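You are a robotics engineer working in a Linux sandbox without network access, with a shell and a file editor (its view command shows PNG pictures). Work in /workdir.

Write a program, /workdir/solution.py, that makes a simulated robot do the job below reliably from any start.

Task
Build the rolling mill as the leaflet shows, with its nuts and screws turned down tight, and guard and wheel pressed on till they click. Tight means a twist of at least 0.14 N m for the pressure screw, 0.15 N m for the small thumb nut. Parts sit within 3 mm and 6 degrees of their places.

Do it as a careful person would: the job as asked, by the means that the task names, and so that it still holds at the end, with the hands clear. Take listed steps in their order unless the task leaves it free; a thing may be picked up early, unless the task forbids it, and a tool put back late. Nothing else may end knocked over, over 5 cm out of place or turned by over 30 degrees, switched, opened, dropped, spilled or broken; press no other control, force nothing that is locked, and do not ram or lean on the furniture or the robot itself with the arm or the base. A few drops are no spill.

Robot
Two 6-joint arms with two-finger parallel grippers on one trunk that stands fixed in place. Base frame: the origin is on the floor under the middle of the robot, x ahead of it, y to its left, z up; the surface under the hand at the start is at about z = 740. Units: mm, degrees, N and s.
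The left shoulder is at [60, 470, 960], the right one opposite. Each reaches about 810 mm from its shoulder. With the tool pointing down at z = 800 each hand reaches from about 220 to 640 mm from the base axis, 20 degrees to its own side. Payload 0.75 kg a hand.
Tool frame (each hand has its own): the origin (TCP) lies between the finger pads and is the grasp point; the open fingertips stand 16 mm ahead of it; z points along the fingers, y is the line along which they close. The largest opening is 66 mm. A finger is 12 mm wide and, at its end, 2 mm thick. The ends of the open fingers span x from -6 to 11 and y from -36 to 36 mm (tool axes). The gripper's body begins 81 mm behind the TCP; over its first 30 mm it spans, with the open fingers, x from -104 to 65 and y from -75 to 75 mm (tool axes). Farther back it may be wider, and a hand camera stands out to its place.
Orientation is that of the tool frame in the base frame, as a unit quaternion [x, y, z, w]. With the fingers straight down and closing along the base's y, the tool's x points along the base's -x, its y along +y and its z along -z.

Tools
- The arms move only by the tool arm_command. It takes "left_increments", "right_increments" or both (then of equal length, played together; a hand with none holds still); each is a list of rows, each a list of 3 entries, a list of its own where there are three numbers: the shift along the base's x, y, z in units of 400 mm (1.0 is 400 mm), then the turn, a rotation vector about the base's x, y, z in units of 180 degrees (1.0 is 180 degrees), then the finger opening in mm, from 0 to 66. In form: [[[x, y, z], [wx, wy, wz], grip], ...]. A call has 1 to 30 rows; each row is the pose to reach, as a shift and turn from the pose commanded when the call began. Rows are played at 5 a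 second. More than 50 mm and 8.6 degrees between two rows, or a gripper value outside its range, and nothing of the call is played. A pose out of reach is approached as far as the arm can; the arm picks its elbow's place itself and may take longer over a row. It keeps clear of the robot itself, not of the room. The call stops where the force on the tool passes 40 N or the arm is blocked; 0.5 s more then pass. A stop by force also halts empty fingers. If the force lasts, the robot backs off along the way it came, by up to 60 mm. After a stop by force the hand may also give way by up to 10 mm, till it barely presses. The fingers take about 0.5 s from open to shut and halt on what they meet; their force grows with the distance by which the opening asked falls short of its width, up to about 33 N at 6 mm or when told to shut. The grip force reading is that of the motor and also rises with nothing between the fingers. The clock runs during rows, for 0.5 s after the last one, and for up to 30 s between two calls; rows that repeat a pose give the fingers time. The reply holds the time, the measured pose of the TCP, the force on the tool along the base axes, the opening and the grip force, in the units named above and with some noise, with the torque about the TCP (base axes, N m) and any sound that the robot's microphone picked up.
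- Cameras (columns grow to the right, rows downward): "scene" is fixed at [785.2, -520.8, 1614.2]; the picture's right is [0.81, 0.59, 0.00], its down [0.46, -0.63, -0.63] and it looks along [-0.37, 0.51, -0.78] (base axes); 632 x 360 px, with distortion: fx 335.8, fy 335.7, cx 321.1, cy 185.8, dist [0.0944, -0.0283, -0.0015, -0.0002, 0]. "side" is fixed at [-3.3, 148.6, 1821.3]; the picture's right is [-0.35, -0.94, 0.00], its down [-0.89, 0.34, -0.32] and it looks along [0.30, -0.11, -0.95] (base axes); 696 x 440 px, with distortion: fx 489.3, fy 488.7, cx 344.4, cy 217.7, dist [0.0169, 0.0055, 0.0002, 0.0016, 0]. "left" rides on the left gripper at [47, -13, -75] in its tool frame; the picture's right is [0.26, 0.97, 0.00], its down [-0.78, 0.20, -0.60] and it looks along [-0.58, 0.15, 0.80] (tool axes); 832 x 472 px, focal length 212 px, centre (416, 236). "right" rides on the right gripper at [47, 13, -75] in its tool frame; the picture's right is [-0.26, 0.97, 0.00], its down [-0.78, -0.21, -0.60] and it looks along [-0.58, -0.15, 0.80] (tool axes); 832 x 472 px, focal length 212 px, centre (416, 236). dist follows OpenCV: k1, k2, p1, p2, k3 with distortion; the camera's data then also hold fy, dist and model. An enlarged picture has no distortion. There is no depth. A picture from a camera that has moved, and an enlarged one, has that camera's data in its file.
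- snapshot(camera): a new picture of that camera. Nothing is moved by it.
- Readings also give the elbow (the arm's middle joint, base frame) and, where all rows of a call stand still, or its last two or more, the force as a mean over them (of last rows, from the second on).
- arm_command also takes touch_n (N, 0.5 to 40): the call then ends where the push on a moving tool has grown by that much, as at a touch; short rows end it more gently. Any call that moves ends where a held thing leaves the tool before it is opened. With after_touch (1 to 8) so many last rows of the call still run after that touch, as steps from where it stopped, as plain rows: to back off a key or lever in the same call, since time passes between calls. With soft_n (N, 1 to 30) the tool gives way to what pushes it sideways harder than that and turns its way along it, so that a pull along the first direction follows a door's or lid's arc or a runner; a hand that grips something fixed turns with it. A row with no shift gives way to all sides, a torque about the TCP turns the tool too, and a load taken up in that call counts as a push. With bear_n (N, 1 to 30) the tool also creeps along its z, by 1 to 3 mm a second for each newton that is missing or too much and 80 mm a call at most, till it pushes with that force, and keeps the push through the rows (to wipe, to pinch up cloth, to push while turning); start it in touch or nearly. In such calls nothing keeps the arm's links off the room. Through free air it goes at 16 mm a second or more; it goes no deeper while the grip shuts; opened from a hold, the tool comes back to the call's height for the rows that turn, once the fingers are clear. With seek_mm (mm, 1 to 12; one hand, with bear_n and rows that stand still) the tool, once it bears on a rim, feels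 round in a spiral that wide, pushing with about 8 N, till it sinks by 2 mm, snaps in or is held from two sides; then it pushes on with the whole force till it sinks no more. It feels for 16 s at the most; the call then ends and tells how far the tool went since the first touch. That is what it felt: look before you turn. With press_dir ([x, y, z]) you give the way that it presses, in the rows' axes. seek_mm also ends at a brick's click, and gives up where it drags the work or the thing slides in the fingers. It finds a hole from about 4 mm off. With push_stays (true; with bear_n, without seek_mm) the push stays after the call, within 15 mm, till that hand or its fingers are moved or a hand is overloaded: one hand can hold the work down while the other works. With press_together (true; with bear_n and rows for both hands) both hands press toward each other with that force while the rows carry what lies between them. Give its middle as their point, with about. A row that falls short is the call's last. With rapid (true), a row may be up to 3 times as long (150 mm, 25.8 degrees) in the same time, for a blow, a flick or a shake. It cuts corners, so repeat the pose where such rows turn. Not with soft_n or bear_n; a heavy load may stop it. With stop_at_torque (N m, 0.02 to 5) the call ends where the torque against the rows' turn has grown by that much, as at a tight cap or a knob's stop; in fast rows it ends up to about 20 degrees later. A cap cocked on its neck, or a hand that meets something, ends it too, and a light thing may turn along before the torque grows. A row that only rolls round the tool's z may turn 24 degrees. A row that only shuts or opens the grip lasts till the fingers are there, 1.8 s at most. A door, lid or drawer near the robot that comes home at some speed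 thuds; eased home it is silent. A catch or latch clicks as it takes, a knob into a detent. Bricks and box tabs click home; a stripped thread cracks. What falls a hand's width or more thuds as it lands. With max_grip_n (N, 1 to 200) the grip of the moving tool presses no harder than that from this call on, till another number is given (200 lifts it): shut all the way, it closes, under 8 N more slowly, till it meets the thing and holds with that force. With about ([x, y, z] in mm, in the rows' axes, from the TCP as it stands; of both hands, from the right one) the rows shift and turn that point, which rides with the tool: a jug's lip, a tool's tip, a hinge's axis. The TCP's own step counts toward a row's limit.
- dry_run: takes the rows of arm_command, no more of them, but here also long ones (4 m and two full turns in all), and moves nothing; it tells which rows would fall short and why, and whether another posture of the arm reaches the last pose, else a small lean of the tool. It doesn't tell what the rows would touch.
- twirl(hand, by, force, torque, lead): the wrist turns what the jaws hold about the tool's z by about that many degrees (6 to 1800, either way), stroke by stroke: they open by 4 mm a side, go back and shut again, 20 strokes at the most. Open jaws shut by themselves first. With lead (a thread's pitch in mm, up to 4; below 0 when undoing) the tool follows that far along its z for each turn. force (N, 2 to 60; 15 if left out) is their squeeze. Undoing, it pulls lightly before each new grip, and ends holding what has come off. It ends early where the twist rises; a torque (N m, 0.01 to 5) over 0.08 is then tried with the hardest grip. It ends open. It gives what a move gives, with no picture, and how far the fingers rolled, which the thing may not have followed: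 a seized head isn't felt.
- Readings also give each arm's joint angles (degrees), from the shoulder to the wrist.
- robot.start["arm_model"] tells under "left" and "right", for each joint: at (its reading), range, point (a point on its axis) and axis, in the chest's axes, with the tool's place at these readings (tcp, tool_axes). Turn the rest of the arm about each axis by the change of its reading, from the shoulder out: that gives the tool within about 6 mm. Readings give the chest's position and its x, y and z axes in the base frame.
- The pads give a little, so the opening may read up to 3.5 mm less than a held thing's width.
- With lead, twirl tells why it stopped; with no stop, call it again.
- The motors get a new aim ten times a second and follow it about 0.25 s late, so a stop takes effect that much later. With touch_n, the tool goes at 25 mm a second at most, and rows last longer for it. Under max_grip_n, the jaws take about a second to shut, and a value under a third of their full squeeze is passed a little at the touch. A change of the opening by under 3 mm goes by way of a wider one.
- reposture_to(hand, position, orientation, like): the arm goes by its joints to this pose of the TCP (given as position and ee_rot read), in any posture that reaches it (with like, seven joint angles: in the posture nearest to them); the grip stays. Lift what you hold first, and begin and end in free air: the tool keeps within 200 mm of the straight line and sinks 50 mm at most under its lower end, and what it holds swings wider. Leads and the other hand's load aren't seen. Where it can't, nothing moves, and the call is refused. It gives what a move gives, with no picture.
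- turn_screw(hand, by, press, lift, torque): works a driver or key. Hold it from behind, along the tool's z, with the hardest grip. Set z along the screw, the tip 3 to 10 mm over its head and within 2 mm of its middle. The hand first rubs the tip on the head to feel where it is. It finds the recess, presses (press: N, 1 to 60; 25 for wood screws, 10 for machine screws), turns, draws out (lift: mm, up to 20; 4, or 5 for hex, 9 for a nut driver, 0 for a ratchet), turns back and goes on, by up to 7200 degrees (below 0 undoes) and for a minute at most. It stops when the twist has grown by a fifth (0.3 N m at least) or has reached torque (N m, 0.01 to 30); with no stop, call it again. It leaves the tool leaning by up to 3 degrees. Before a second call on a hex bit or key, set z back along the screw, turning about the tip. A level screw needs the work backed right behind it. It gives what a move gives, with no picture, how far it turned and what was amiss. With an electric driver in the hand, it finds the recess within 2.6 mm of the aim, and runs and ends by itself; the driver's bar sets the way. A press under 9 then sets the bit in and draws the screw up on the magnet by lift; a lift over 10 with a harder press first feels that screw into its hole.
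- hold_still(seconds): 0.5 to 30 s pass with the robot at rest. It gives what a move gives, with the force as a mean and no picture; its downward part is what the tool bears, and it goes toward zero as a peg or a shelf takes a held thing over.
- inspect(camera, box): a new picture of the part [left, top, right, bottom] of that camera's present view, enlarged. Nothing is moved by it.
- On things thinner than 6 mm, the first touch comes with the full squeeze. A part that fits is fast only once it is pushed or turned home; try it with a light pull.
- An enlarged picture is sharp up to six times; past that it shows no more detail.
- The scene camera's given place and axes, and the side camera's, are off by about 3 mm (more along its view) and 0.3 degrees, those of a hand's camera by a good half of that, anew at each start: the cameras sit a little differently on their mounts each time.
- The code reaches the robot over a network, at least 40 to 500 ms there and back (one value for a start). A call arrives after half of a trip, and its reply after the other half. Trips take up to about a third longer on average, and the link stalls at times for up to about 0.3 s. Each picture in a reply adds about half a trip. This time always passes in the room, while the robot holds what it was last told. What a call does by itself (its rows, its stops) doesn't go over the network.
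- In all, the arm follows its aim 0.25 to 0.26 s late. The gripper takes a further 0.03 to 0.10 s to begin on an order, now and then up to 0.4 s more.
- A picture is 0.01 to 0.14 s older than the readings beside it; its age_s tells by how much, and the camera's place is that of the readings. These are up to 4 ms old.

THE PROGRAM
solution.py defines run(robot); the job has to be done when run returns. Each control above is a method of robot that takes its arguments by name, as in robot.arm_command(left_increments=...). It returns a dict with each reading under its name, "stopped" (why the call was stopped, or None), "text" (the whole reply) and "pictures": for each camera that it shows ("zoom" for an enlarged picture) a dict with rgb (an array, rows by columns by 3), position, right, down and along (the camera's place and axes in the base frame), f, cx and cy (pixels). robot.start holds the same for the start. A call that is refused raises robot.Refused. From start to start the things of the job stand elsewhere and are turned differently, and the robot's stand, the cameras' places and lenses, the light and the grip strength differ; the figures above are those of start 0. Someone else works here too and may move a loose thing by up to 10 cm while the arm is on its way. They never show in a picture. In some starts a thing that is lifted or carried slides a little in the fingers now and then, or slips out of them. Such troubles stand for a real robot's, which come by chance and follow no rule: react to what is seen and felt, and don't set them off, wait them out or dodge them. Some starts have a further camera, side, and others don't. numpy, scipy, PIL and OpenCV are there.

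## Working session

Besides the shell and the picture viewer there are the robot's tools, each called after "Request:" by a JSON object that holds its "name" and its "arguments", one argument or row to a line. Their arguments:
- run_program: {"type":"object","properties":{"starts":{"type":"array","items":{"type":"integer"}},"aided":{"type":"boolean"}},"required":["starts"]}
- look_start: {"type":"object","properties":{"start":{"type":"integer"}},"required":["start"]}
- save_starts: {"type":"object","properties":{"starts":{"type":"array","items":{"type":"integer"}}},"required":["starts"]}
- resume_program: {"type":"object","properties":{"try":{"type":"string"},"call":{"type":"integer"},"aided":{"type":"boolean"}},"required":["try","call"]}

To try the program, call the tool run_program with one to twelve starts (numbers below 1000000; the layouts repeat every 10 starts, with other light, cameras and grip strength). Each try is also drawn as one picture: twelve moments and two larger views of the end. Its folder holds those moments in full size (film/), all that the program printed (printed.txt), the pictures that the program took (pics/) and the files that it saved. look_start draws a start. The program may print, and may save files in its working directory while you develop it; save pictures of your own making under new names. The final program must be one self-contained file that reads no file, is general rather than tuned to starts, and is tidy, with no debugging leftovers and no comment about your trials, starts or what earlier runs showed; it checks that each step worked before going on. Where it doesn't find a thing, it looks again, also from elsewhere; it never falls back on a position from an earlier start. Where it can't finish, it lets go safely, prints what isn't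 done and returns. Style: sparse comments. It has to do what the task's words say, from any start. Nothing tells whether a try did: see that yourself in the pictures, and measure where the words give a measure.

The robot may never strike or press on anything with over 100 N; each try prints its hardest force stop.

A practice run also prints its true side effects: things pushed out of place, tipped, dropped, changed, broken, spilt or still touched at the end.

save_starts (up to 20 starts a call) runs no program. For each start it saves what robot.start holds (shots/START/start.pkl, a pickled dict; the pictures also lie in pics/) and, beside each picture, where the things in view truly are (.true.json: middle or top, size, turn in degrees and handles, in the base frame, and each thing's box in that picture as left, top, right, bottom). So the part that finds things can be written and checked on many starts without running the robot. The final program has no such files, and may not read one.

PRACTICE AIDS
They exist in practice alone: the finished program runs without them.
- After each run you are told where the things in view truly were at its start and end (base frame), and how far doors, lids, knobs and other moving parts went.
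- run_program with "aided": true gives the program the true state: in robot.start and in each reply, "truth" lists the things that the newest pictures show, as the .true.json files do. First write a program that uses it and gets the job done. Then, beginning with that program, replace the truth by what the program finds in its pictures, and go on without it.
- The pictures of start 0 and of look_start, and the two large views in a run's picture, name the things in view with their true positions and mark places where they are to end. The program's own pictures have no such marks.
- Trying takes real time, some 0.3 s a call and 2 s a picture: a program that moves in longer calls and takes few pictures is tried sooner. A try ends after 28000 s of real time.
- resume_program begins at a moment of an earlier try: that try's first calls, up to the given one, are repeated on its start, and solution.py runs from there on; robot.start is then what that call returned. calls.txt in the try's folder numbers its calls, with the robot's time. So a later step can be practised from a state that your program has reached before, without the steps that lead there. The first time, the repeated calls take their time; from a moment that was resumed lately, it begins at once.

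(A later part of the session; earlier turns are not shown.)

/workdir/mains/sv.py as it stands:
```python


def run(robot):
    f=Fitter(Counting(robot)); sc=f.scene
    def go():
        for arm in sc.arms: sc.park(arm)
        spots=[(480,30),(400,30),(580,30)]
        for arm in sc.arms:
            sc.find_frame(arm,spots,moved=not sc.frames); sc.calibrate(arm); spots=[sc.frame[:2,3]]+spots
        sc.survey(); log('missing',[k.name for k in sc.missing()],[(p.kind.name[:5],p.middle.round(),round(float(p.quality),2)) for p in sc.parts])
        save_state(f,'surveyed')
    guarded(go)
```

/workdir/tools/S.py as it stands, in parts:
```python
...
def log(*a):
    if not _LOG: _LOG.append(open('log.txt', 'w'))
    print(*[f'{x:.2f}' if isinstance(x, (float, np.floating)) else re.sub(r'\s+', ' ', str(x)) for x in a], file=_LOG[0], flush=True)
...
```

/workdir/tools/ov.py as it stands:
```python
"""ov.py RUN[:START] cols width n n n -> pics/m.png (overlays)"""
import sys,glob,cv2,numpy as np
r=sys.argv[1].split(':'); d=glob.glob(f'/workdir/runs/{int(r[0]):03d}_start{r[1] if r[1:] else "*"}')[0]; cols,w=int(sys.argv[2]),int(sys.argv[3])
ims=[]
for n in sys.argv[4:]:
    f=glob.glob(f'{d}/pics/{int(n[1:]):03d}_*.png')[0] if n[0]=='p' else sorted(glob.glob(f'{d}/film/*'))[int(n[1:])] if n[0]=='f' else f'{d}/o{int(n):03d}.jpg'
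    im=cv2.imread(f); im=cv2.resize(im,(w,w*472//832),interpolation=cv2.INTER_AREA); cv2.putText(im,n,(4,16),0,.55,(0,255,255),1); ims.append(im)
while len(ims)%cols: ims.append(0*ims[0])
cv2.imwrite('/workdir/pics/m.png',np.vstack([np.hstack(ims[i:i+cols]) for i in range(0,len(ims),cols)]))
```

View /workdir/pics/m.png

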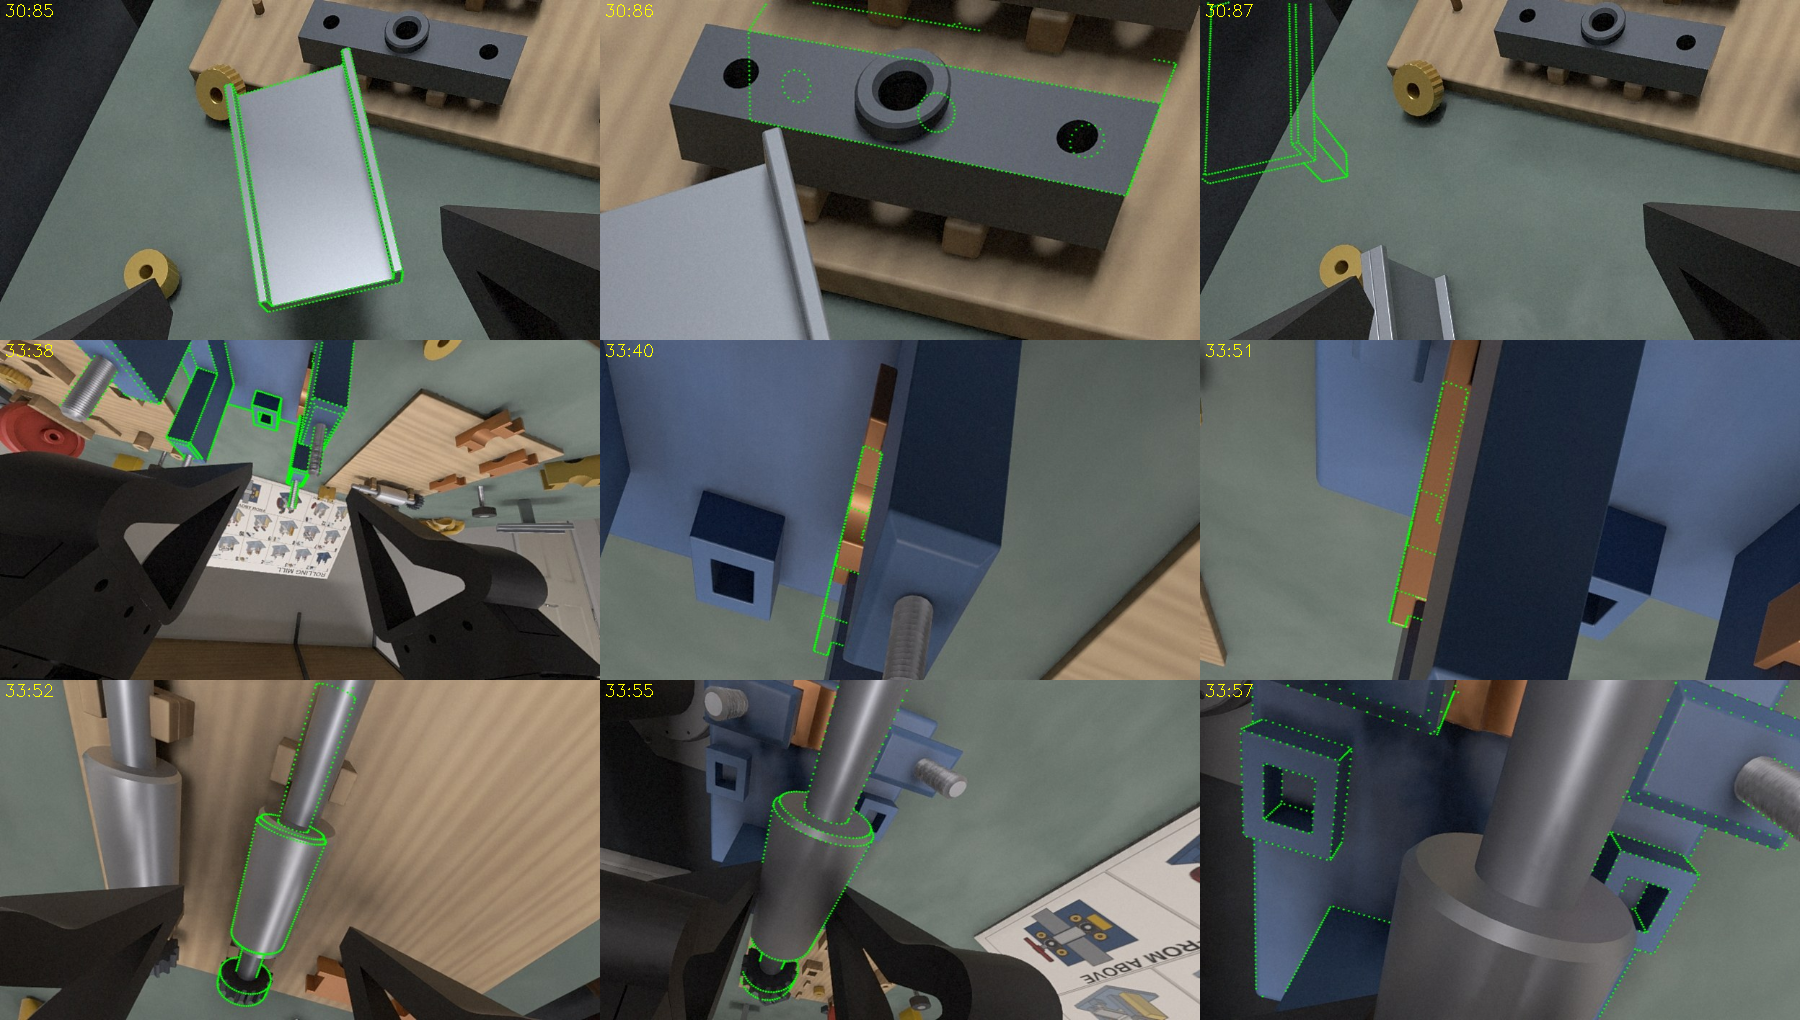

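```bash
cd /workdir; G='creep\|spot\|settle' tools/P 36 31 1243 1420 | grep -v "^ *frame\|stroke [1-9]" | sed 's/\[o[0-9]*\] *//2g' | cut -c1-150 | head -70
```

```text
route nut 1.27 right seat 1915.70
 examine nut 0.83 [0.85 0.96 0. 1.] [-1.67 0.65 4.43 -2.53 2.61 -0.04]
 [o235]pick right nut [452.61 -420.91 749.84] cost 0.00 1.27 0.00 tilt 1.98 open 33.80 21.80 askew 0
 gap 15.70 [-3.7 -1.1 5.7]
TROUBLE the fingers have missed the nut
route nut 1.27 right seat 1944.20
 examine nut 0.81 [0.83 0.96 0. 1.] [0.22 0.41 4.41 6.84 1. -0.18]
 [o236]pick right nut [459.46 -419.91 749.66] cost 0.00 1.27 0.00 tilt 2.37 open 33.80 21.80 askew 0
 gap 21.30 [-0.4 -0.5 7.2]
 held nut 0.89 0.72 [0.03 -0.25 0.02 -0.34 0.38 1.41] 21.30
 [o237] frame 0.69 0.28 [-0.19 0.47 -1.16 0.02 -0.68 1.8]
 [o238] engage nut before [0.08 0.05 0.01 0.81 -0.04 14.94] in 0.02 of 5 [0.57 -0.33 0.03 2.12 2.11 12.98] [6.1 13. 15.8]
 held nut 0.85 0.64 [0.05 4.81 -0.1 0.41 -0.05 -0.26] 21.30
 [o240] frame 0.69 0.28 [-0.17 0.4 -1.26 -0.01 -0.48 1.5]
 [o241] engage nut before [-0.14 0.23 -0.1 0.94 -0.41 15.07] in 0.08 of 5 [0.56 -0.3 -0.03 1.37 1.22 12.94] [2.4 4. 10.9]
 held nut 0.85 0.64 [-0.06 5.21 0.05 0.47 -0.01 -0.51] 21.30
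 [o243] frame 0.69 0.30 [0.13 0.26 -1.18 -0.26 -1.26 1.21]
 [o244] engage nut before [-0.01 0.24 0.49 -0.84 0.43 14.02] in -0.43 of 5 [0.21 0.1 0.49 -0.21 1. 13.44] [-0.8 -3.1 10.9]
 held nut 0.84 0.66 [-0.03 3.38 0.03 0.54 0.08 -0.54] 21.30
 [o246] frame 0.70 0.32 [0.5 -0.03 -1.03 -0.68 -1.86 0.9]
 [o247] engage nut before [-0.16 0.05 -0.08 0.08 -0.65 13.98] in 0.40 of 5 [0.37 -0.17 -0.06 0.31 0.41 12.62] [1.6 1.6 10.6]
 held nut 0.82 0.66 [0.01 4.39 -0.1 0.05 -0.11 -0.04] 21.30
 [o249] frame 0.71 0.33 [0.46 -0. -1.07 -0.87 -1.85 0.8]
 [o250] engage nut before [0.09 -0.07 0.06 0.05 0.88 14.88] in -0.08 of 5 [0.47 -0.27 0.13 0.36 1.09 13.12] [0.3 2.1 10.9]
 held nut 0.80 0.67 [0.14 3.11 -0.04 0.29 0.03 -0.14] 21.30
 [o252]TROUBLE the nut does not go in
 held nut 0.77 0.67 [0.02 0.54 -0.03 0.15 -0.06 -0.12] 21.30
 [o253]set down nut [0.36 0.09 -0.19 0.17 0.48 1.3] [-8.8 -9.7 11.7]
 examine nut 0.86 [0.86 0.99 0. 1.] [-1.8 -0.2 -0.66 -0.59 -1.53 2.22]
 [o254]route nut 1.27 right seat 2028.90
 examine nut 0.85 [0.86 0.97 0. 1.] [1.26 2.35 0.75 -1.58 4.29 -0.63]
 [o255]pick right nut [304. -134.71 750.41] cost 0.00 1.27 0.00 tilt 2.25 open 33.80 21.80 askew 0
 gap 22.00 [1.2 0.3 4.4]
 held nut 0.88 0.69 [-0.09 0.15 0.05 0.01 0.21 0.42] 21.30
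 [o256] frame 0.68 0.28 [-0.12 0.41 -1.19 -0.02 -0.69 1.68]
 [o257] engage nut before [0.11 -0.02 0.16 -0.06 -0.04 15.77] in -0.39 of 5 [0.48 -0.2 0.01 0.38 1.27 13.38] [1.9 5.1 13.]
 held nut 0.84 0.63 [0.08 4.03 0.05 0.37 0.1 -0.45] 21.30
 [o259] frame 0.69 0.27 [-0.47 0.69 -1.19 0.68 -0.06 1.87]
 [o260] engage nut before [0.01 0.07 0.34 1.02 0.55 14.52] in -0.26 of 5 [0.6 -0.25 0.1 1.29 1.53 13.24] [4.9 8.4 13.3]
 held nut 0.85 0.63 [0.1 4.11 -0.02 0.34 0.05 -0.39] 21.30
 [o262] frame 0.69 0.29 [0.06 0.34 -1.27 -0.02 -0.88 1.08]
 [o263] engage nut before [-0.16 0.27 0.15 -0.37 -0.09 14.84] in -1.56 of 5 [0.26 -0.02 0.15 -0.11 0.55 14.56] [2. 1.8 12.1]
 held nut 0.86 0.63 [-0.05 2.15 0. 0.21 0.01 -0.29] 21.30
 [o265] frame 0.67 0.31 [0.71 -0.08 -1.3 -0.75 -1.81 -0.04]
 [o266] engage nut before [-0.03 -0.01 0.09 -0.42 -0.2 15.48] in 4.40 of 5 [-0.28 -0.02 0.1 -0.56 -0.98 8.59] [2.2 0.3 8.4]
 in nut early 0.00 short 8.68 [1.45 3.13 -164.72 2.13 2.94 8.72] [-6.8 -13.9 -6.1] False
 [o268] gauge nut [0.69 0.69 0.69 0.69 0.36] 1.00 [0.9 -1.39 -0.03 -0. -0. 5.71] ray 22.98
STOP right 2162.00 stopped in row 12 (right hand): the torque grew by the amount asked; the commanded pose is now the measured one [3.2 5.2 0.3]
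 stroke 0.2 2162.00 q7 90.65 gap 21.30 F [3.2 5.2 0.3] T -0.04 off [1.69 -0.4 -4.53] lag 0.00
TROUBLE the nut does not get tight
 [o271] gauge nut [0.71 0.71 0.71 0.39 0.38] 1.00 [-0.62 -2.28 -0.09 -0. 0. 1.28] ray 22.10
 stroke 0.2 2190.20 q7 164.48 gap 21.30 F [2.8 6.6 11.2] T 0.03 off [0.43 -0.43 -0.01] lag 0.52
STOP right 2200.30 stopped in row 8 (right hand): the torque grew by the amount asked; the commanded pose is now the measured one [-2.5 -3.7 -0.2]
 stroke 0.0 2200.30 q7 -14.29 gap 21.30 F [-2.5 -3.7 -0.2] T -0.24 off [0.41 0.47 -2.8] lag 0.00
 twists [0.24 0.2]
 [o274] gauge nut [0.73 0.73 0.48 0.49 0.49] 1.00 [-1.86 -1.49 -0.04 -0. 0. 0.4] ray 20.85
DONE 14 nut 2214.20
route nut 28.19 right [306. 142.5 750.9] 2214.20
 examine nut 0.69 [0.71 0.96 0. 1.] [-3.38 1.55 -2. 2.51 3.05 -4.36]
 [o277]pick right nut [540.76 -81.83 753.82] cost 1.53 2.02 3.53 tilt 24.67 open 29.80 21.80 askew 0
 gap 18.50 [-6.2 -4.8 6.8]
STOP right 2236.40 stopped in row 4 (right hand): the held thing left the tool; the commanded pose is now the measured one [0. -1. 4.8]
TROUBLE the nut is not in the fingers
lost nut [543.1 -79.38 777.87]
```

```bash
cd /workdir; G='creep\|spot\|settle' tools/P 36 39 1281 1420 | grep -v "^ *frame\|stroke [1-9]" | sed 's/\[o[0-9]*\] *//2g' | cut -c1-150 | head -50; echo =====; G='creep\|spot\|settle' tools/P 36 30 985 1030 | cut -c1-150 | head -30
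```

```text
route nut 20.62 left [373.5 -6. 750.9] 2163.40
 examine nut 0.74 [0.75 0.96 0. 1.] [0.5 2.24 -1. -1.89 0.74 -2.62]
 [o242]pick left nut [423.22 -24.14 754.75] cost 1.75 1.01 0.25 tilt 13.70 open 33.80 21.80 askew 0
 gap 20.40 [-10.7 15.9 4.2]
 held nut 0.70 0.65 [-0. 3.74 -0.36 -2.67 0.91 6.09] 20.40
 [o243]set down nut [0.02 0. 0.22 0.21 -0.17 -0.97] [-10.2 18.4 7.6]
 examine nut 0.69 [0.7 0.96 0. 1.] [-1.82 -1.17 0.93 -1.61 -3.09 5.63]
 [o244]route nut 13.75 left [366. 6. 740.] 2204.10
 examine nut 0.83 [0.84 0.98 0. 1.] [0.01 -1.62 0.24 -1.91 0.83 -2.63]
 [o245]pick left nut [362.68 -8.4 752.93] cost 3.07 2.03 0.50 tilt 52.79 open 33.80 21.80 askew 0
 gap 0.00 [-2.5 10.3 5.9]
TROUBLE the fingers have missed the nut
route nut 15.06 left [366. 6. 740.] 2227.30
 examine nut 0.80 [0.48 0.86 0. 1.] [-63.41 74.18 57.9 21.73 0.63 -3.88]
 [o246]pick left nut [384.41 -7.78 749.05] cost 0.58 1.45 0.58 tilt 41.43 open 33.80 21.80 askew 0
 gap 0.00 [-1.9 3.1 4.5]
TROUBLE the fingers have missed the nut
route nut 3.47 left seat 2247.00
lost nut [384.41 -7.78 749.05]
TROUBLE the nut is not where it was
route nut 10.79 right [366. 6. 740.] 2024.90
 examine nut 0.84 [0.85 0.98 0. 1.] [-4.07 0.13 -0.52 -0.52 -6.54 -1.49]
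 [o247]pick right nut [412.74 -21.41 751.91] cost 0.06 1.21 0.06 tilt 17.87 open 33.80 21.80 askew 0
 gap 21.40 [-13.3 -14. 3.4]
 held nut 0.90 0.68 [0.16 -0.64 -0.04 0.88 0.78 1.42] 21.40
 [o248]set down nut [0.65 -0.41 0.04 1.24 3.65 3.25] [-9.7 -12.8 8.9]
 examine nut 0.86 [0.87 0.98 0. 1.] [-2.57 0.99 3.33 -0.01 0.55 0.96]
 [o249]route nut 4.03 left seat 2269.80
 examine nut 0.80 [0.81 0.97 0. 1.] [4.1 -0.43 -0.72 0.88 5.71 -1.86]
 [o250]pick left nut [368.23 16.09 749.88] cost 0.01 1.90 0.55 tilt 2.18 open 33.80 21.80 askew 0
 gap 21.80 [-10.6 17.1 5.]
 held nut 0.87 0.66 [-0. 0.32 -0.07 -0.73 0.52 0.81] 21.40
 [o251] frame 0.75 0.30 [0.15 0.01 -0.41 -0.58 -1.17 -0.89]
 [o252] engage nut before [-0.15 0.06 -0.03 -0. 0.33 14.62] in 4.15 of 5 [0.17 -0.29 -0.24 0.42 1.19 8.85] [-0.6 1.8 6.1]
 in nut early 0.00 short 8.48 [0.51 -0.11 -138.02 1.79 -1.98 8.47] [4.9 -3.9 3.5] False
 [o254] gauge nut [0.63 0.63 0.63 0.63 0.38] 1.00 [0.95 0.29 0.4 -0. 0. 5.97] ray 20.40
 stroke 0.5 2406.80 q7 -164.59 gap 21.20 F [9.3 -8.8 5.5] T 0.03 off [-1.98 0.9 -7.29] lag -0.41
 stroke 0.0 2417.50 q7 -164.43 gap 21.20 F [-0.6 -0.4 -0.1] T 0.01 off [-2.08 0.8 -9.49] lag -0.57
STOP left 2425.00 stopped in row 3 (left hand): the torque grew by the amount asked; the commanded pose is now the measured one [-6.8 7. 0.3]
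 stroke 0.0 2425.00 q7 116.34 gap 19.70 F [-6.8 7. 0.3] T -0.17 off [1.12 4.44 -11.65] lag 0.00
 twists [0.23 0.19 0.15 0.28 0.4]
 [o257] gauge nut [0.7 0.7 0.7 0.63 0.39] 1.00 [-0.32 -1.73 0.14 -0. -0. 2.31] ray 18.98
DONE 16 nut 2442.80
route pressure screw 14.31 left [402. 570. 740.] 2442.80
lost pressure screw [592.54 -60. 776.26]
TROUBLE the pressure screw is not where it was
route pressure screw 21.70 left [402. 570. 740.] 2458.80
 examine pressure screw 0.75 [0.81 0.85 0. 1.] [-0.09 -0.77 -0.53 -0.16 0.6 0.22]
 [o260]pick left pressure screw [593.85 -61.41 776.91] cost 11.15 1.43 0.67 tilt 59.96 open 61.40 29.40 askew 12
=====
 held nut 0.76 0.65 [-0.16 5.67 0.07 -1.48 -0.38 1.63] 21.20
 [o136] frame 0.71 0.24 [-0.05 -0.04 -0.07 -0.54 0.61 0.11]
 [o137] [o138] engage nut before [0.38 0.35 -0.33 -0.68 0.61 14.79] in 1.50 of 5 [0.46 -0.38 -0.36 0.69 0.87 11.57] [0.1 -3.4 12.6]
 in nut early 0.00 short 0.47 [4.83 1.16 -160.75 -1.81 -15.88 0.48] [12.5 17.4 26.] False
SOUND 1865.00 heard: snap
 frame 0.85 0.09 [-0.01 0.14 -0.16 0.11 0.82 -0.46]
 [o139] [o140] [o141]gauge nut [0.69 0.69 0.69 0.69 0.69] 1.00 [-1.89 2.47 -0.03 0. 0. 7.41] ray 21.16
 stroke 6.3 1888.20 q7 164.40 gap 21.40 F [-1.4 -4.3 2.9] T 0.03 off [-0.14 -2.13 3.21] lag 0.60
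 stroke 5.2 1900.30 q7 164.14 gap 21.40 F [-5.4 -10.3 1.4] T 0.02 off [-0.22 -2.74 2.1] lag 0.86
 stroke 4.1 1912.10 q7 164.32 gap 21.40 F [-6.6 -12.2 -0.8] T -0.03 off [-0.33 -2.64 0.25] lag 0.68
 stroke 3.0 1923.80 q7 163.97 gap 21.40 F [-9.4 -13.5 -0.6] T 0.07 off [0.14 -1.61 -0.17] lag 1.03
TROUBLE the nut does not get tight
 frame 0.78 0.06 [0.33 0.29 -0.21 0.48 0.16 -0.45]
 [o142] [o143] [o144]gauge nut [0.54 0.54 0.53 0.54 0.34] 1.00 [-0.86 3.86 -0. 0. 0. 4.85] ray 21.23
 stroke 3.8 1955.10 q7 164.37 gap 21.40 F [-8.2 -12.1 0.3] T 0.01 off [-0.57 -0.6 3.59] lag 0.63
 stroke 2.7 1966.50 q7 164.45 gap 21.40 F [-8.6 -13.9 0.] T 0.01 off [-0.83 -2. 0.32] lag 0.55
STOP right 1974.80 stopped in row 3 (right hand): the torque grew by the amount asked; the commanded pose is now the measured one [-1. 0.1 0.2]
 stroke 1.6 1974.80 q7 -112.60 gap 21.40 F [-1. 0.1 0.2] T -0.26 off [-2.7 0.53 -0.35] lag 0.00
 twists [0.24 0.19 0.16 0.26 0.37]
 frame 0.79 0.14 [-0.35 0.01 -0.07 -0.23 0.86 0.6]
 [o145] [o146] [o147]gauge nut [0.73 0.73 0.73 0.37 0.35] 1.00 [-0.93 -3.07 -0.1 -0. 0. 0.92] ray 20.52
DONE 15 nut 1995.80
route nut 3.50 right seat 1995.80
```

```bash
cd /workdir; for s in 30 31 39; do grep -B5 "^TROUBLE the hand met\|^TROUBLE the fingers have" runs/036_start$s/log.txt | grep -v "spot\|examine\|rec \|\[o\|^--\|route" | sed 's/  */ /g' | cut -c1-130; done
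```

```text
haul 26.91 stay [50.15] (array([25.42]), array([352., 26.]), 101, [], [[[0.0, 0.6, -0.8], [45.5, -31.0, 62.0]], [[0.0, -0.6, -0.8]
 frame 0.78 0.67 [ 0.05 0.08 0. -0.14 -0.04 0.13]
 creep [-0.31 -0.54 0.25 2.1 -0.9 3.94] [ 26.1 -19.8 -4.7]
TROUBLE the hand met something by the frame
pick right feed table [ 448.22 -402.03 774.57] cost 0.17 1.66 0.84 tilt 50.67 open 55.80 43.80 askew 0
 creep [-0.45 -1.09 -0.4 2.6 -0.54 2.45] [12.3 -3. -3.1]
 creep [-0.27 -1.18 0.12 3.63 -1.5 4.95] [13.6 -4.1 -4.1]
TROUBLE the hand met something by the feed table
pick left half bearing [452.57 401.21 755.54] cost 0.00 1.32 1.94 tilt 29.20 open 37.00 25 askew 0
 creep [-0.09 -0.85 -0.08 2.51 0.09 3.57] [15.2 -2.6 -3. ]
TROUBLE the hand met something by the half bearing
 creep [-0.04 -0.23 0.14 0.82 0.51 1.63] [ 1.2 -0.1 4.9]
 creep [ 0.08 -0.22 0.15 0.79 0.48 1.5 ] [3.5 0.5 5.6]
 creep [ 0.09 0.01 0.16 -0.78 0.44 0.56] [2.7 1.6 5. ]
 creep [-0.02 0.24 0.18 -1.63 0.18 -0.67] [-2.4 0.9 5.4]
 gap 15.70 [-3.7 -1.1 5.7]
TROUBLE the fingers have missed the nut
pick left half bearing [494.02 429.7 755.81] cost 0.00 1.32 1.86 tilt 29.22 open 37.00 25 askew 0
 creep [-0.48 -1.09 0.05 4.16 -0.69 7.02] [21.2 -0.9 -3.1]
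TROUBLE the hand met something by the half bearing
pick left half bearing [494.02 429.75 755.44] cost 0.00 1.32 1.86 tilt 29.08 open 37.00 25 askew 0
 creep [-0.37 -0.73 0.03 1.05 0.3 2.92] [24.8 -2.3 -6. ]
 creep [-0.29 -0.73 -0.15 0.53 -0.84 1.31] [24.3 -1.7 -5. ]
 creep [-0.03 -0.83 -0.06 2.02 -1.23 3.88] [19.6 -1.4 -4.9]
TROUBLE the hand met something by the half bearing
 creep [-0.46 0.29 0.15 -1.15 0.11 -0.34] [-3.9 13.8 4.7]
 creep [-0.05 -0.07 -0.15 -1.1 -0.1 0.54] [-5.2 14.2 6.2]
 creep [-0.01 -0.07 0. -0.93 -0.33 -0.2 ] [-4.3 14.1 6.5]
 creep [ 0.57 -0.06 -0.22 0.93 -0.06 0.35] [-5.2 13.1 6.5]
 gap 0.00 [-2.5 10.3 5.9]
TROUBLE the fingers have missed the nut
 creep [-0.28 0.23 -0.05 -0.54 -1.44 0.36] [-5.8 15.8 5.4]
 creep [ 0.1 0.11 0.22 0.38 -0.4 -0.78] [-5.6 15.9 5.1]
 creep [0.2 0.1 0.27 0.2 0.95 0.49] [-6. 15.6 5.3]
 creep [ 0.19 0.09 0.28 0.84 0.17 -0.13] [-5.9 16. 5. ]
 gap 0.00 [-1.9 3.1 4.5]
TROUBLE the fingers have missed the nut
```

```bash
cd /workdir; cat tools/R; grep -n "def finger_shape" -A22 src/12_models.py; grep -n "FINGER_POINTS\|def hand_points\|def finger_skin\|BODY_POINTS" -A3 src/12_models.py | head -40; grep SAVED runs/036_start3*/log.txt
```

```text
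#!/bin/bash
# R STATEPATH 'python statements using f, sc' : builds a resume program
cat > /workdir/mains/r.py <<EOT


def run(robot):
    f=load_state(Counting(robot),'/workdir/runs/$1.pkl'); sc=f.scene
    def go():
$(echo "$2" | sed 's/^/        /')
    guarded(go)
EOT
cd /workdir; python3 build.py mains/r.py; python3 -c "
import pickle; print('resume call',pickle.load(open('/workdir/runs/$1.pkl','rb'))['ncalls'])"
137:def finger_shape(gap):
138-    s = Shape()
139-    for side, sections in itertools.product(SIGNS, (FINGER[:3] + ((-78, -21, 21, 4, 29),), KNUCKLE)):
140-        s.solids.append(np.array([(x, side * (gap / 2 + y), z) for z, x0, x1, y0, y1 in sections
141-                                  for x in (x0 - 1, x1 + 1) for y in (y0 - 1, y1 + 1)]))
142-    return s.finish()
143-
144-
145-def grid(x, y, z, spacing):
146-    sides = [np.linspace(*span(s), int(np.ceil(np.ptp(span(s)) / spacing)) + 1) for s in (x, y, z)]
147-    return np.stack(np.meshgrid(*sides), -1).reshape(-1, 3)
148-
149-
150-def finger_points():
151-    """Points on the skin of the +y finger when the jaws are shut."""
152-    points = []
153-    for z in (15.5, 12, 8, 4, 0, -5, -10, -16, -22, -30, -38, -46, -55, -65):
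154-        x0, x1, y0, y1 = (np.interp(-z, [-row[0] for row in FINGER], [row[k] for row in FINGER])
155-                          for k in range(1, 5))
156-        slab = grid((x0, x1), (y0, y1), (z, z), 4.5 if z > -12 else 7)
157-        points.append(slab[np.isin(slab[:, 0], (x0, x1)) | np.isin(slab[:, 1], (y0, y1))])
158-    return np.concatenate(points)
159-
161:FINGER_POINTS = finger_points()
162:BODY_POINTS = np.concatenate([
163-    grid(22, 77, (-72, -72), 11), grid((-104, -30), 25, (-81, -81), 11), grid((30, 62), 25, (-68, -68), 11),
164-    grid((-104, 65), 25, (-111, -111), 25), grid(35, 77, (-111, -111), 25), grid(45, 45, (-240, -150), 45)])
165-
--
167:def finger_skin(gap):
168:    finger = FINGER_POINTS + (0, gap / 2, 0)
169-    return np.r_[finger, finger * (1, -1, 1)]
170-
171-
172:def hand_points(gap):
173:    return np.r_[finger_skin(gap), BODY_POINTS]
174-
175-
176-FRAME = frame_shape()
runs/036_start30/log.txt:SAVED surveyed clock 496.40 call 273
runs/036_start30/log.txt:SAVED hauled clock 754.50 call 414
runs/036_start30/log.txt:SAVED end clock 2827.00 call 1528
runs/036_start31/log.txt:SAVED surveyed clock 165.70 call 108
runs/036_start31/log.txt:SAVED hauled clock 380.50 call 232
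runs/036_start31/log.txt:SAVED end clock 2876.60 call 1854
runs/036_start33/log.txt:SAVED surveyed clock 150.50 call 91
runs/036_start33/log.txt:SAVED hauled clock 531.50 call 314
runs/036_start33/log.txt:SAVED end clock 850.50 call 508
runs/036_start39/log.txt:SAVED surveyed clock 159.60 call 97
runs/036_start39/log.txt:SAVED hauled clock 306.30 call 181
runs/036_start39/log.txt:SAVED end clock 3146.50 call 1919
```

```bash
cd /workdir; grep -n "^FINGER =" -A4 src/12_models.py; tools/R 036_start31/surveyed "
arm=sc.arms[0]
best=None
for sx in (45.5,-45.5):
    for sy in (34,-34):
        for yaw in (0,90,180,270):
            for tilt in (0,):
                G=shift(sx,sy,141)@DOWN@turn(Z,yaw); c=arm.strain(sc.frame@G@shift(0,0,-30))
                if best is None or c<best[0]: best=(c,G)
log('cost',best[0]); G=best[1]
sc.travel(arm,sc.frame@G@shift(0,0,-45),opening=OPEN,rest=3)
fr=sc.sight_frame(arm,G[:3,3]+grid(30,30,20,99)).pose
top=fr@G
for depth in (3,9,18):
    for x in (-9,-7,-5,-3,-1,1,5,7,9,11,13):
        arm.grip=22
        T=top@shift(-x,0,depth-16)
        arm.line(T@shift(0,0,-3),8,rest=1); arm.creep(T,-Z,(0,0,10),2)
        before=(inv(arm.pose)@top)[:3,3]
        arm.jaws(0); log('depth',depth,'x',x,before,'gap',arm.gap,(inv(arm.pose)@top)[:3,3]-before)
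        if x in (-3,9): v=arm.zoom(arm.pixels(top[:3,3]+grid(16,16,16,99))); show(v,[(FRAME,fr)])
        arm.jaws(22)
"
```

```text
131:FINGER = ((16, -6, 10, 0, 2.5), (0, -7, 12, 0, 8), (-40, -23, 21, 2, 27),
132-          (-55, -29, 28, 4, 29), (-78, -21, 21, 4, 29))
133-KNUCKLE = ((-45, -26, 25, 3, 28), (-50, -29, 28, 4, 29), (-58, -29, 28, 4, 29), (-63, -21, 22, 4, 29))
134-
135-
2239 lines
resume call 108
```

Request:
{"name": "resume_program", "arguments": {
  "try": "036_start31",
  "call": 108
}}

```text
start 31: the program ran to its end; ended at 379 s after 175 calls; force stops 0; side effects: none; picture: runs/037_start31/film.png
truly, at the start (base frame, mm): mill frame middle [490.0, 60.0, 810.0], turned -90.0 degrees; long roller middle [516.0, 329.0, 773.0], turned -3.0 degrees; short roller middle [580.0, 339.0, 773.0], turned -3.0 degrees; half bearing middle [436.0, 303.0, 757.0], turned 80.0 degrees; double bearing middle [370.0, 219.0, 762.0], turned 151.0 degrees; half bearing middle [454.0, 403.0, 757.0], turned -93.0 degrees; feed table middle [354.0, -11.0, 773.0], turned 26.0 degrees; cheek yoke middle [424.0, -146.0, 758.0], turned -120.0 degrees; half bearing middle [546.0, 177.0, 748.0], turned 7.0 degrees; double bearing middle [470.0, 480.0, 752.0], turned -93.0 degrees; half bearing middle [382.0, 407.0, 757.0], turned -93.0 degrees; feed table middle [317.0, -389.0, 773.0], turned -164.0 degrees; cheek yoke middle [604.0, -397.0, 749.0], turned 75.0 degrees; pressure screw middle [598.0, -1.0, 770.0], turned -94.0 degrees; small thumb nut middle [454.0, -417.0, 747.0], turned -103.0 degrees; small thumb nut middle [629.0, -219.0, 751.0], turned -79.0 degrees
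truly, at the end (base frame, mm): mill frame middle [490.0, 61.0, 810.0], turned -90.0 degrees; long roller middle [516.0, 329.0, 773.0], turned -3.0 degrees; short roller middle [580.0, 339.0, 773.0], turned -3.0 degrees; half bearing middle [436.0, 303.0, 757.0], turned 80.0 degrees; double bearing middle [370.0, 219.0, 762.0], turned 151.0 degrees; half bearing middle [454.0, 403.0, 757.0], turned -93.0 degrees; feed table middle [354.0, -11.0, 773.0], turned 26.0 degrees; cheek yoke middle [424.0, -146.0, 758.0], turned -120.0 degrees; half bearing middle [546.0, 177.0, 748.0], turned 7.0 degrees; double bearing middle [470.0, 480.0, 752.0], turned -93.0 degrees; half bearing middle [382.0, 407.0, 757.0], turned -93.0 degrees; feed table middle [317.0, -389.0, 773.0], turned -164.0 degrees; cheek yoke middle [604.0, -397.0, 749.0], turned 75.0 degrees; pressure screw middle [598.0, -1.0, 770.0], turned -94.0 degrees; small thumb nut middle [454.0, -417.0, 747.0], turned -103.0 degrees; small thumb nut middle [629.0, -219.0, 751.0], turned -79.0 degrees
```

```bash
cd /workdir; grep "^depth" runs/037_start31/log.txt | sed 's/  */ /g; s/depth //' | awk '{printf "%s |  ", $0; if (NR%2==0) print ""}'; python3 tools/ov.py 37 2 600 3 4 7 8
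```

```text
3 x -9 [-8.77 1.28 16.59] gap 0.00 [ 0.25 -0.13 -0.01] |  3 x -7 [-7.43 -0.69 9.5 ] gap 0.00 [-0.14 -1. -0.44] |  
3 x -5 [-5.61 -1.08 10.82] gap 0.00 [ 0.13 -0.15 -0.7 ] |  3 x -3 [-2.9 -0.18 13.48] gap 4.90 [-0.1 -0. -0.3] |  
3 x -1 [-1.85 0.05 10.92] gap 5.20 [ 0.11 0.07 -0.43] |  3 x 1 [ 0.79 -1.37 10.71] gap 5.20 [-0.17 1.37 -0.12] |  
3 x 5 [ 4.14 -1.65 11.96] gap 5.20 [-0.5 1.62 -0.47] |  3 x 7 [ 6.39 -0.27 11.1 ] gap 5.20 [ 0.12 0.09 -0.22] |  
3 x 9 [ 9.47 -0.41 12.45] gap 5.20 [ 0. 0.1 -0.1] |  3 x 11 [10.82 -0.64 11.7 ] gap 4.90 [ 0.13 0.52 -0.1 ] |  
3 x 13 [12.15 -0.59 11.75] gap 0.00 [1.47 0.03 0.16] |  9 x -9 [-9.67 1.48 11.11] gap 0.00 [ 0.2 -0.4 -0.3] |  
9 x -7 [-8.23 -0.99 5.29] gap 0.00 [-0.12 0.05 -0.53] |  9 x -5 [-5.82 -1.69 4.14] gap 0.00 [-2.68 1.19 -2.15] |  
9 x -3 [-3.02 -1. 5.39] gap 3.80 [-1.11 0.81 -0.7 ] |  9 x -1 [-0.97 -0.42 4.91] gap 5.20 [ 0.1 0.2 -0.1] |  
9 x 1 [ 0.01 -1.73 4.56] gap 5.20 [-0.51 1.5 -0.2 ] |  9 x 5 [ 4.55 -1.09 6.34] gap 5.20 [-0.18 0.69 -1.41] |  
9 x 7 [ 7.55 -0.5 6.31] gap 5.20 [-0.11 0.29 -0.4 ] |  9 x 9 [ 7.73 -0.28 4.63] gap 5.20 [ 0.09 -0.11 -0.32] |  
9 x 11 [10.77 -1.11 4.96] gap 2.80 [ 1.65 0.49 -0.25] |  9 x 13 [12.18 -0.84 3.4 ] gap 2.80 [ 0.02 0.44 -0.35] |  
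18 x -9 [-9.38 0.79 0.89] gap 0.00 [-0.39 0.31 -0.09] |  18 x -7 [-6.86 0.18 -4.01] gap 1.40 [-1.51 -0.66 -0.86] |  
18 x -5 [-5.8 -2.66 -7.24] gap 1.80 [-1.96 1.91 -0.16] |  18 x -3 [-2.88 -0.32 -1.61] gap 4.90 [-0. -0.3 -1.22] |  
18 x -1 [-2.38 -0.72 -5.45] gap 5.20 [ 0.09 0.19 -0.2 ] |  18 x 1 [ 1.07 -0.97 -2.9 ] gap 5.20 [ 0. 0.3 -0.2] |  
18 x 5 [ 5.11 -0.72 -3.32] gap 5.20 [ 0.1 -0.1 -0.2] |  18 x 7 [ 7.05 -0.27 -2.89] gap 5.20 [ 0. -0.39 -0.2 ] |  
18 x 9 [ 8.04 -1.01 -4.77] gap 5.20 [ 0.01 0.39 -0.47] |  18 x 11 [11.42 -0.56 -1.76] gap 3.10 [ 0.59 -0.31 -0.46] |  
18 x 13 [12.06 0.08 -3.18] gap 0.00 [ 2.47 -0.82 0.03] |  
```

View /workdir/pics/m.png

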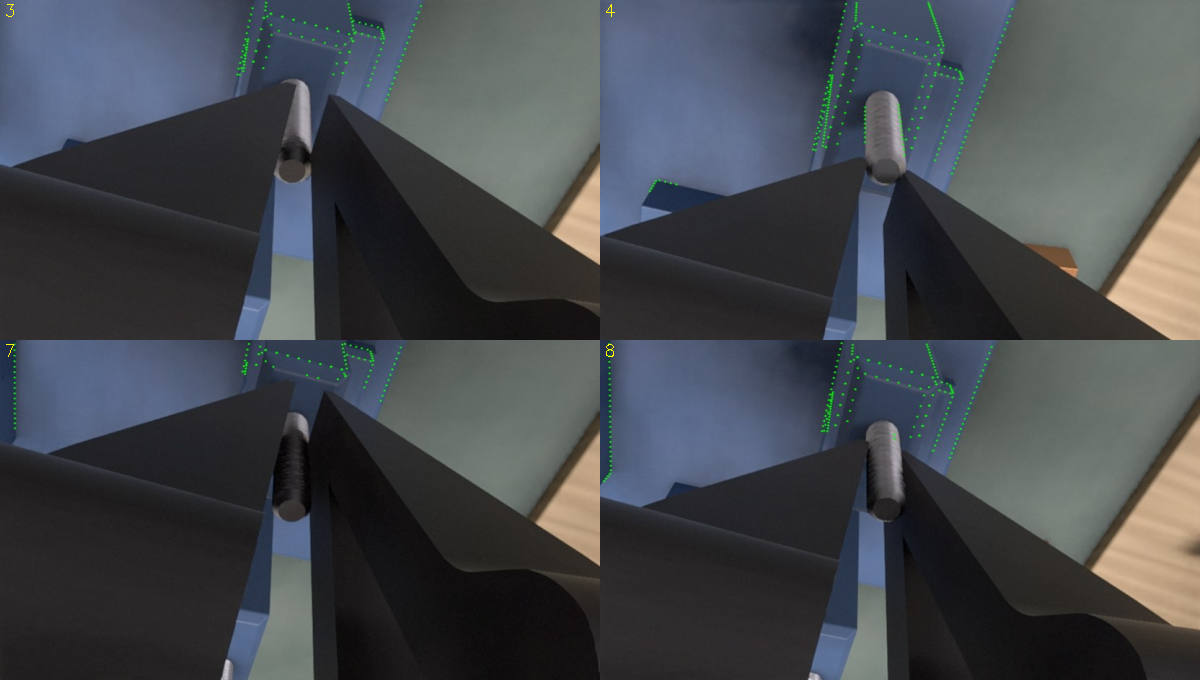

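```bash
cd /workdir
G='creep\|spot\|settle' tools/P 36 39 467 503 | cut -c1-170; grep -h "^  in \(half\|double\|long\|short\|yoke\|feed\)" runs/036_start3*/log.txt | sed 's/  */ /g; s/bearing//' | cut -c1-100; python3 - <<'E'
import cv2,numpy as np,re
n=int(re.findall(r'\[o(\d+)\]',''.join(open('/workdir/runs/036_start39/log.txt').readlines()[:502]))[-1])
L=((39,n-5),(39,n-2),(39,n),(33,46),(33,49),(33,56))
ims=[]
for s,n in L:
    im=cv2.resize(cv2.imread(f'/workdir/runs/036_start{s}/o{n:03d}.jpg'),(600,340)); cv2.putText(im,f'{s}:{n}',(4,16),0,.55,(0,255,255),1); ims.append(im)
cv2.imwrite('/workdir/pics/m.png',np.vstack([np.hstack(ims[i:i+3]) for i in (0,3)]))
E
```

```text
route half bearing 2.71 left seat 761.50
 examine half bearing 0.72 [0.74 0.96 0. 1.] [-1.32 2.97 5.05 -4.09 -0.07 -7.51]
 [o072]pick left half bearing [362.59 277.23 745.68] cost 0.14 1.37 1.58 tilt 3.87 open 37.00 25 askew 0
 gap 24.50 [-2.8 2.4 5.7]
 held half bearing 0.70 0.66 [0.67 -2.19 0.03 -0.48 0.72 -2.12] 24.50
 [o073] frame 0.81 0.35 [0.31 0.01 0.02 0.68 -0.7 0.36]
 [o074] [o075] engage half bearing before [-0.09 0.09 0.1 0.64 -1.66 24.02] in 2.68 of 9 [-0.01 0.23 0.13 0.14 -0.93 18.32] [0.8 -2.2 11.1]
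 held half bearing 0.76 0.66 [0.37 0.17 0.05 0.05 -0.03 -0.46] 24.50
 [o076] frame 0.80 0.32 [0.26 -0.14 -0.03 0.62 -0.8 -0.42]
 [o077] [o078] engage half bearing before [0. -0.05 0.11 0.82 0.45 23.99] in 5.09 of 9 [-0.2 -0.14 0.06 -0.2 -0.23 15.9] [0.5 -1.9 8.4]
 in half bearing early 6.00 short 8.92 [-0.33 -0.09 0.1 -0.44 -0.32 8.92] [2.4 -2.6 8.1] False
 frame 0.75 0.48 [0.28 -0.01 -0.03 0.91 -0.48 -0.25]
 [o079] [o080] [o081]gauge half bearing [0.72 0.72 0.72 0.72 0.72 0.32 0.33] 0.85 [-1.87 -3.08 0.34 -0.01 -0. 5.1] ray 17.98
UNSEAT half bearing
DONE 6 half bearing 808.80
```

View /workdir/pics/m.png

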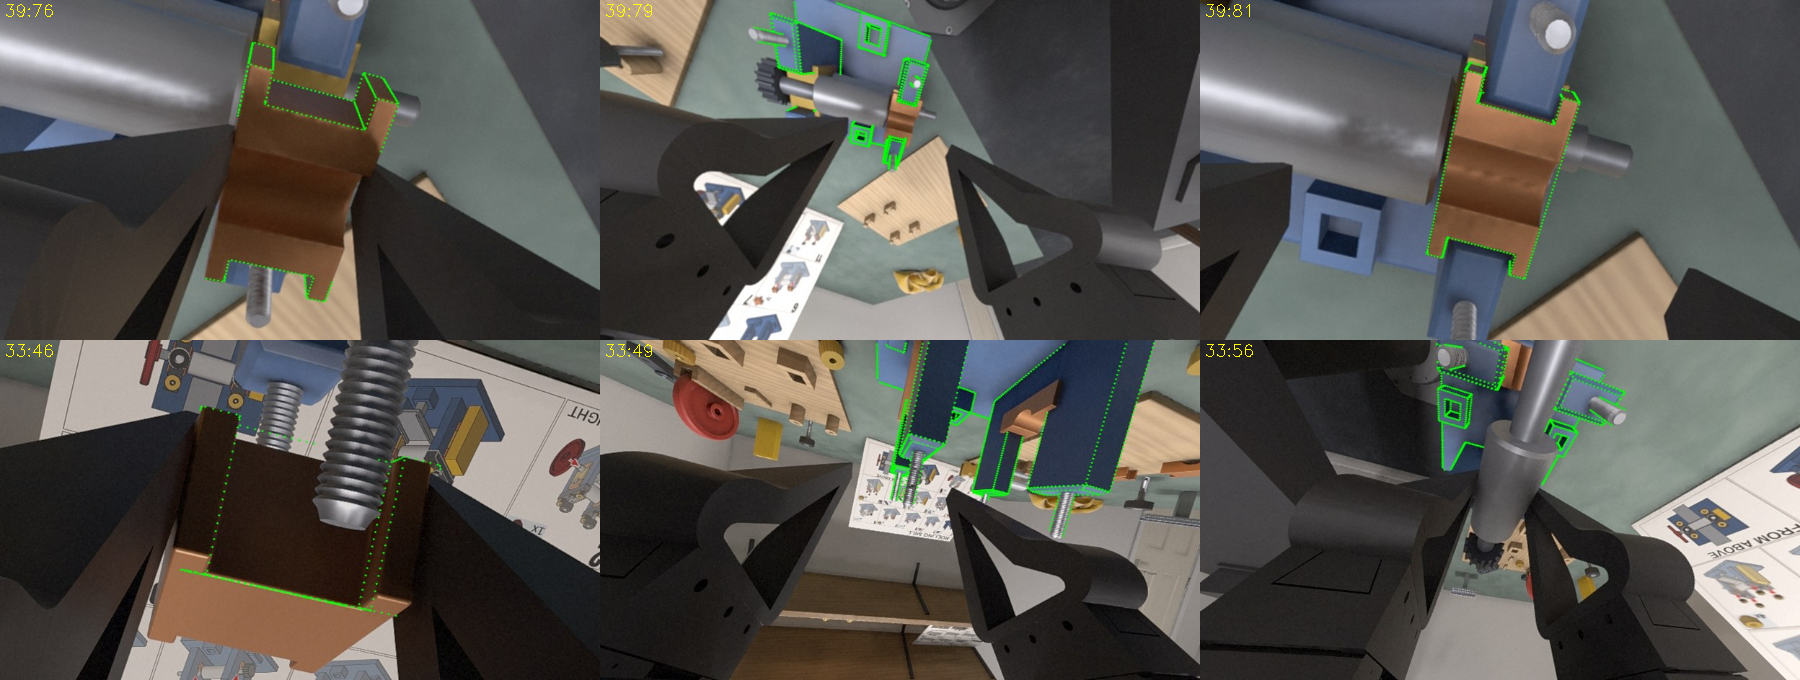

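```bash
cd /workdir; cat tools/ed.py; sed -n 1,40p tools/sv.py; grep -n "def nut_shape" -A26 src/12_models.py; sed -n 1,96p src/10_shape.py | grep -n "def \|class "
```

```text
def sub(f,a,b,n=1):
    f='/workdir/src/'+f if not f.startswith('/') else f
    t=open(f).read(); assert a in t,(f,a); open(f,'w').write(t.replace(a,b,n))
def between(f,a,b,new):
    """replace from the start of a up to (not including) b; b=None: to the end"""
    f='/workdir/src/'+f; t=open(f).read(); i=t.index(a); j=len(t) if b is None else t.index(b,i+1); open(f,'w').write(t[:i]+new+t[j:])
"""offline survey on run 015: sv.py [layouts]"""
from off import *
import time
def strips(d,sc,c):
    fs=sorted(glob.glob(d+'/pics/*.png')); wide=[i for i,f in enumerate(fs) if not f.endswith('zoom.png')][-8:]
    for a,h in zip(sc.arms,c['hue']): a.table_hue=h
    for i,j in zip(wide,wide[1:]+[len(fs)]):
        arm=sc.arms[0 if 'left' in fs[i][-10:] else 1]; v=View(picture(fs[i]),arm); zs=[View(picture(f),arm) for f in fs[i+1:j]]
        def zoom(px,v=v,zs=zs,arm=arm,f=fs[i]):
            lo,hi=np.clip(px.min(0),0,(832,472)),np.clip(px.max(0),0,(832,472)); ok=[]
            for z in zs:
                k=z.f/v.f; a=(0-z.centre)/k+v.centre; b=(np.array([832,472])-z.centre)/k+v.centre
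                if (a<=lo+5).all() and (b>=hi-5).all(): ok.append(z)
            if ok: return max(ok,key=lambda z:z.f)
            size=np.array([832,472])*np.clip(((hi-lo)/(832,472)).max(),1/6,.9); co=np.clip((lo+hi-size)/2,0,(832,472)-size); k=832/size[0]
            p=picture(f); p['rgb']=cv2.warpAffine(p['rgb'],np.c_[k*np.eye(2),-k*co+(k-1)/2],(832,472),flags=cv2.INTER_CUBIC); p['f']*=k; p['cx']=(p['cx']-co[0])*k; p['cy']=(p['cy']-co[1])*k
            z=View(p,arm); z.fake=True; return z
        arm.zoom=zoom; yield v
def tile(p,size=150):
    v=p.view; s=v.scale(p.middle); r=p.kind.shape.radius*1.25*s; c=v.project(p.middle); k=size/2/r
    w=copy.copy(v); w.rgb=cv2.warpAffine(cv2.GaussianBlur(v.rgb,(0,0),max(.3,.4/k)),np.c_[k*np.eye(2),size/2-k*c],(size,size)); w.f=v.f*k; w.centre=(v.centre-c)*k+size/2
    im=((w.rgb[:,:,::-1]/255.)**.7*255).astype('u1').copy()
    for x,y in w.edges(*p.thing)[1][::2]: cv2.circle(im,(int(x*16),int(y*16)),6,(0,255,0),-1,cv2.LINE_AA,4)
    cv2.putText(im,f'{p.kind.name[:6]} {p.quality:.2f}',(2,12),0,.45,(0,255,255),1); return im
if __name__=='__main__':
    if os.environ.get('V'): S.log=lambda *a:print(*a)
    np.set_printoptions(linewidth=200,suppress=True,precision=2)
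    for n in map(int,sys.argv[1:]):
        d=rundirs(15)[n]; sc,c=arms_of(d); t=time.time()
        for v in strips(d,sc,c): sc.overviews.append(v); v.arm.q=v.joints; sc.spot(v)
        sc.chart(); pickle.dump(dict(parts=[(KINDS.index(p.kind),p.pose,p.quality) for p in sc.parts],boards=[(BOARDS.index(s),T) for s,T in sc.boards],backdrop=sc.backdrop,inland=sc.inland),open(f'/workdir/tools/scene{n}.pkl','wb'))
        H=sc.terrain().maps[0]-TABLE; im=cv2.applyColorMap(np.clip(np.sqrt(H)*16,0,255).astype('u1'),cv2.COLORMAP_TURBO); im[cv2.resize(sc.inland,(1600,852))<=0]//=2; cv2.imwrite(f'/workdir/pics/ter{n}.png',im[::-1,::-1])
        ps=sorted(sc.parts,key=lambda p:(KINDS.index(p.kind),-p.quality)); out=[]
        for k in KINDS:
            q=[round(float(p.quality),2) for p in ps if p.kind is k]; out.append(f"{k.name[:5]}{'' if len(q)==k.count else '!!'}{q}")
        err=[min([norm(p.middle-t_['centre']) for p in ps if p.kind.name.split()[0] in t_['name']] or [99]) for t_ in truth(n) if 'frame' not in t_['name']]
        print(n,f'{time.time()-t:.0f}s',*out,'maxerr',np.sort(err)[-3:].round(0))
        mont([tile(p) for p in ps],f'/workdir/pics/sv{n}.png',11,150)
78:def nut_shape():
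79-    s = Shape()
80-    s.rod(Z, (5, 15), 10.9)
81-    s.rod(Z, (0, 5), 7)
82-    for z in (0, 15):
83-        s.ring((0, 0, z), Z, 3.4, count=16)
84-    return s.finish(0.6)
85-
86-
87-def screw_shape():
88-    s = Shape()
89-    s.rod(Z, (46.6, 60.6), 14.7)
90-    s.rod(Z, (0, 46.6), 3.75)
91-    s.ring((0, 0, 60.6), Z, 5.65)
92-    return s.finish(0.8)
93-
94-
95-def wheel_shape():
96-    s = Shape()
97-    s.rod(X, (-4, 4), 48)
98-    s.rod(X, (-10, 7.5), 12.1)
99-    for a in range(0, 360, 30):
100-        s.solids.append(np.concatenate([circle((x, 0, 0), X, radius, 2, (a, a + 30))
101-                                        for x in (-6, 6) for radius in (40, 46)]))
102-    for x, radius in ((-6.1, 46), (6.1, 46), (-6.1, 39), (6.1, 39), (-10, 6.85), (7.5, 6.85)):
103-        s.ring((x, 0, 0), X, radius, count=48 if radius > 10 else 24)
104-    return s.finish(1.5)
4:def span(size):
8:def circle(centre, axis, radius, count=24, arc=(0, 360)):
14:class Shape:
17:    def __init__(self):
20:    def block(self, x, y, z, inset=0.0, edges=True):
30:    def line(self, points):
33:    def ring(self, centre, axis, radius, **options):
36:    def rod(self, axis, ends, radius, at=(0, 0, 0), rims=(True, True)):
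43:    def finish(self, spacing=1.0):
60:    def sample(self, segments):
67:    def heights(self, points):
70:    def distance(self, points):
73:    def hides(self, points, eye):
82:    def outline(self, eye):
```

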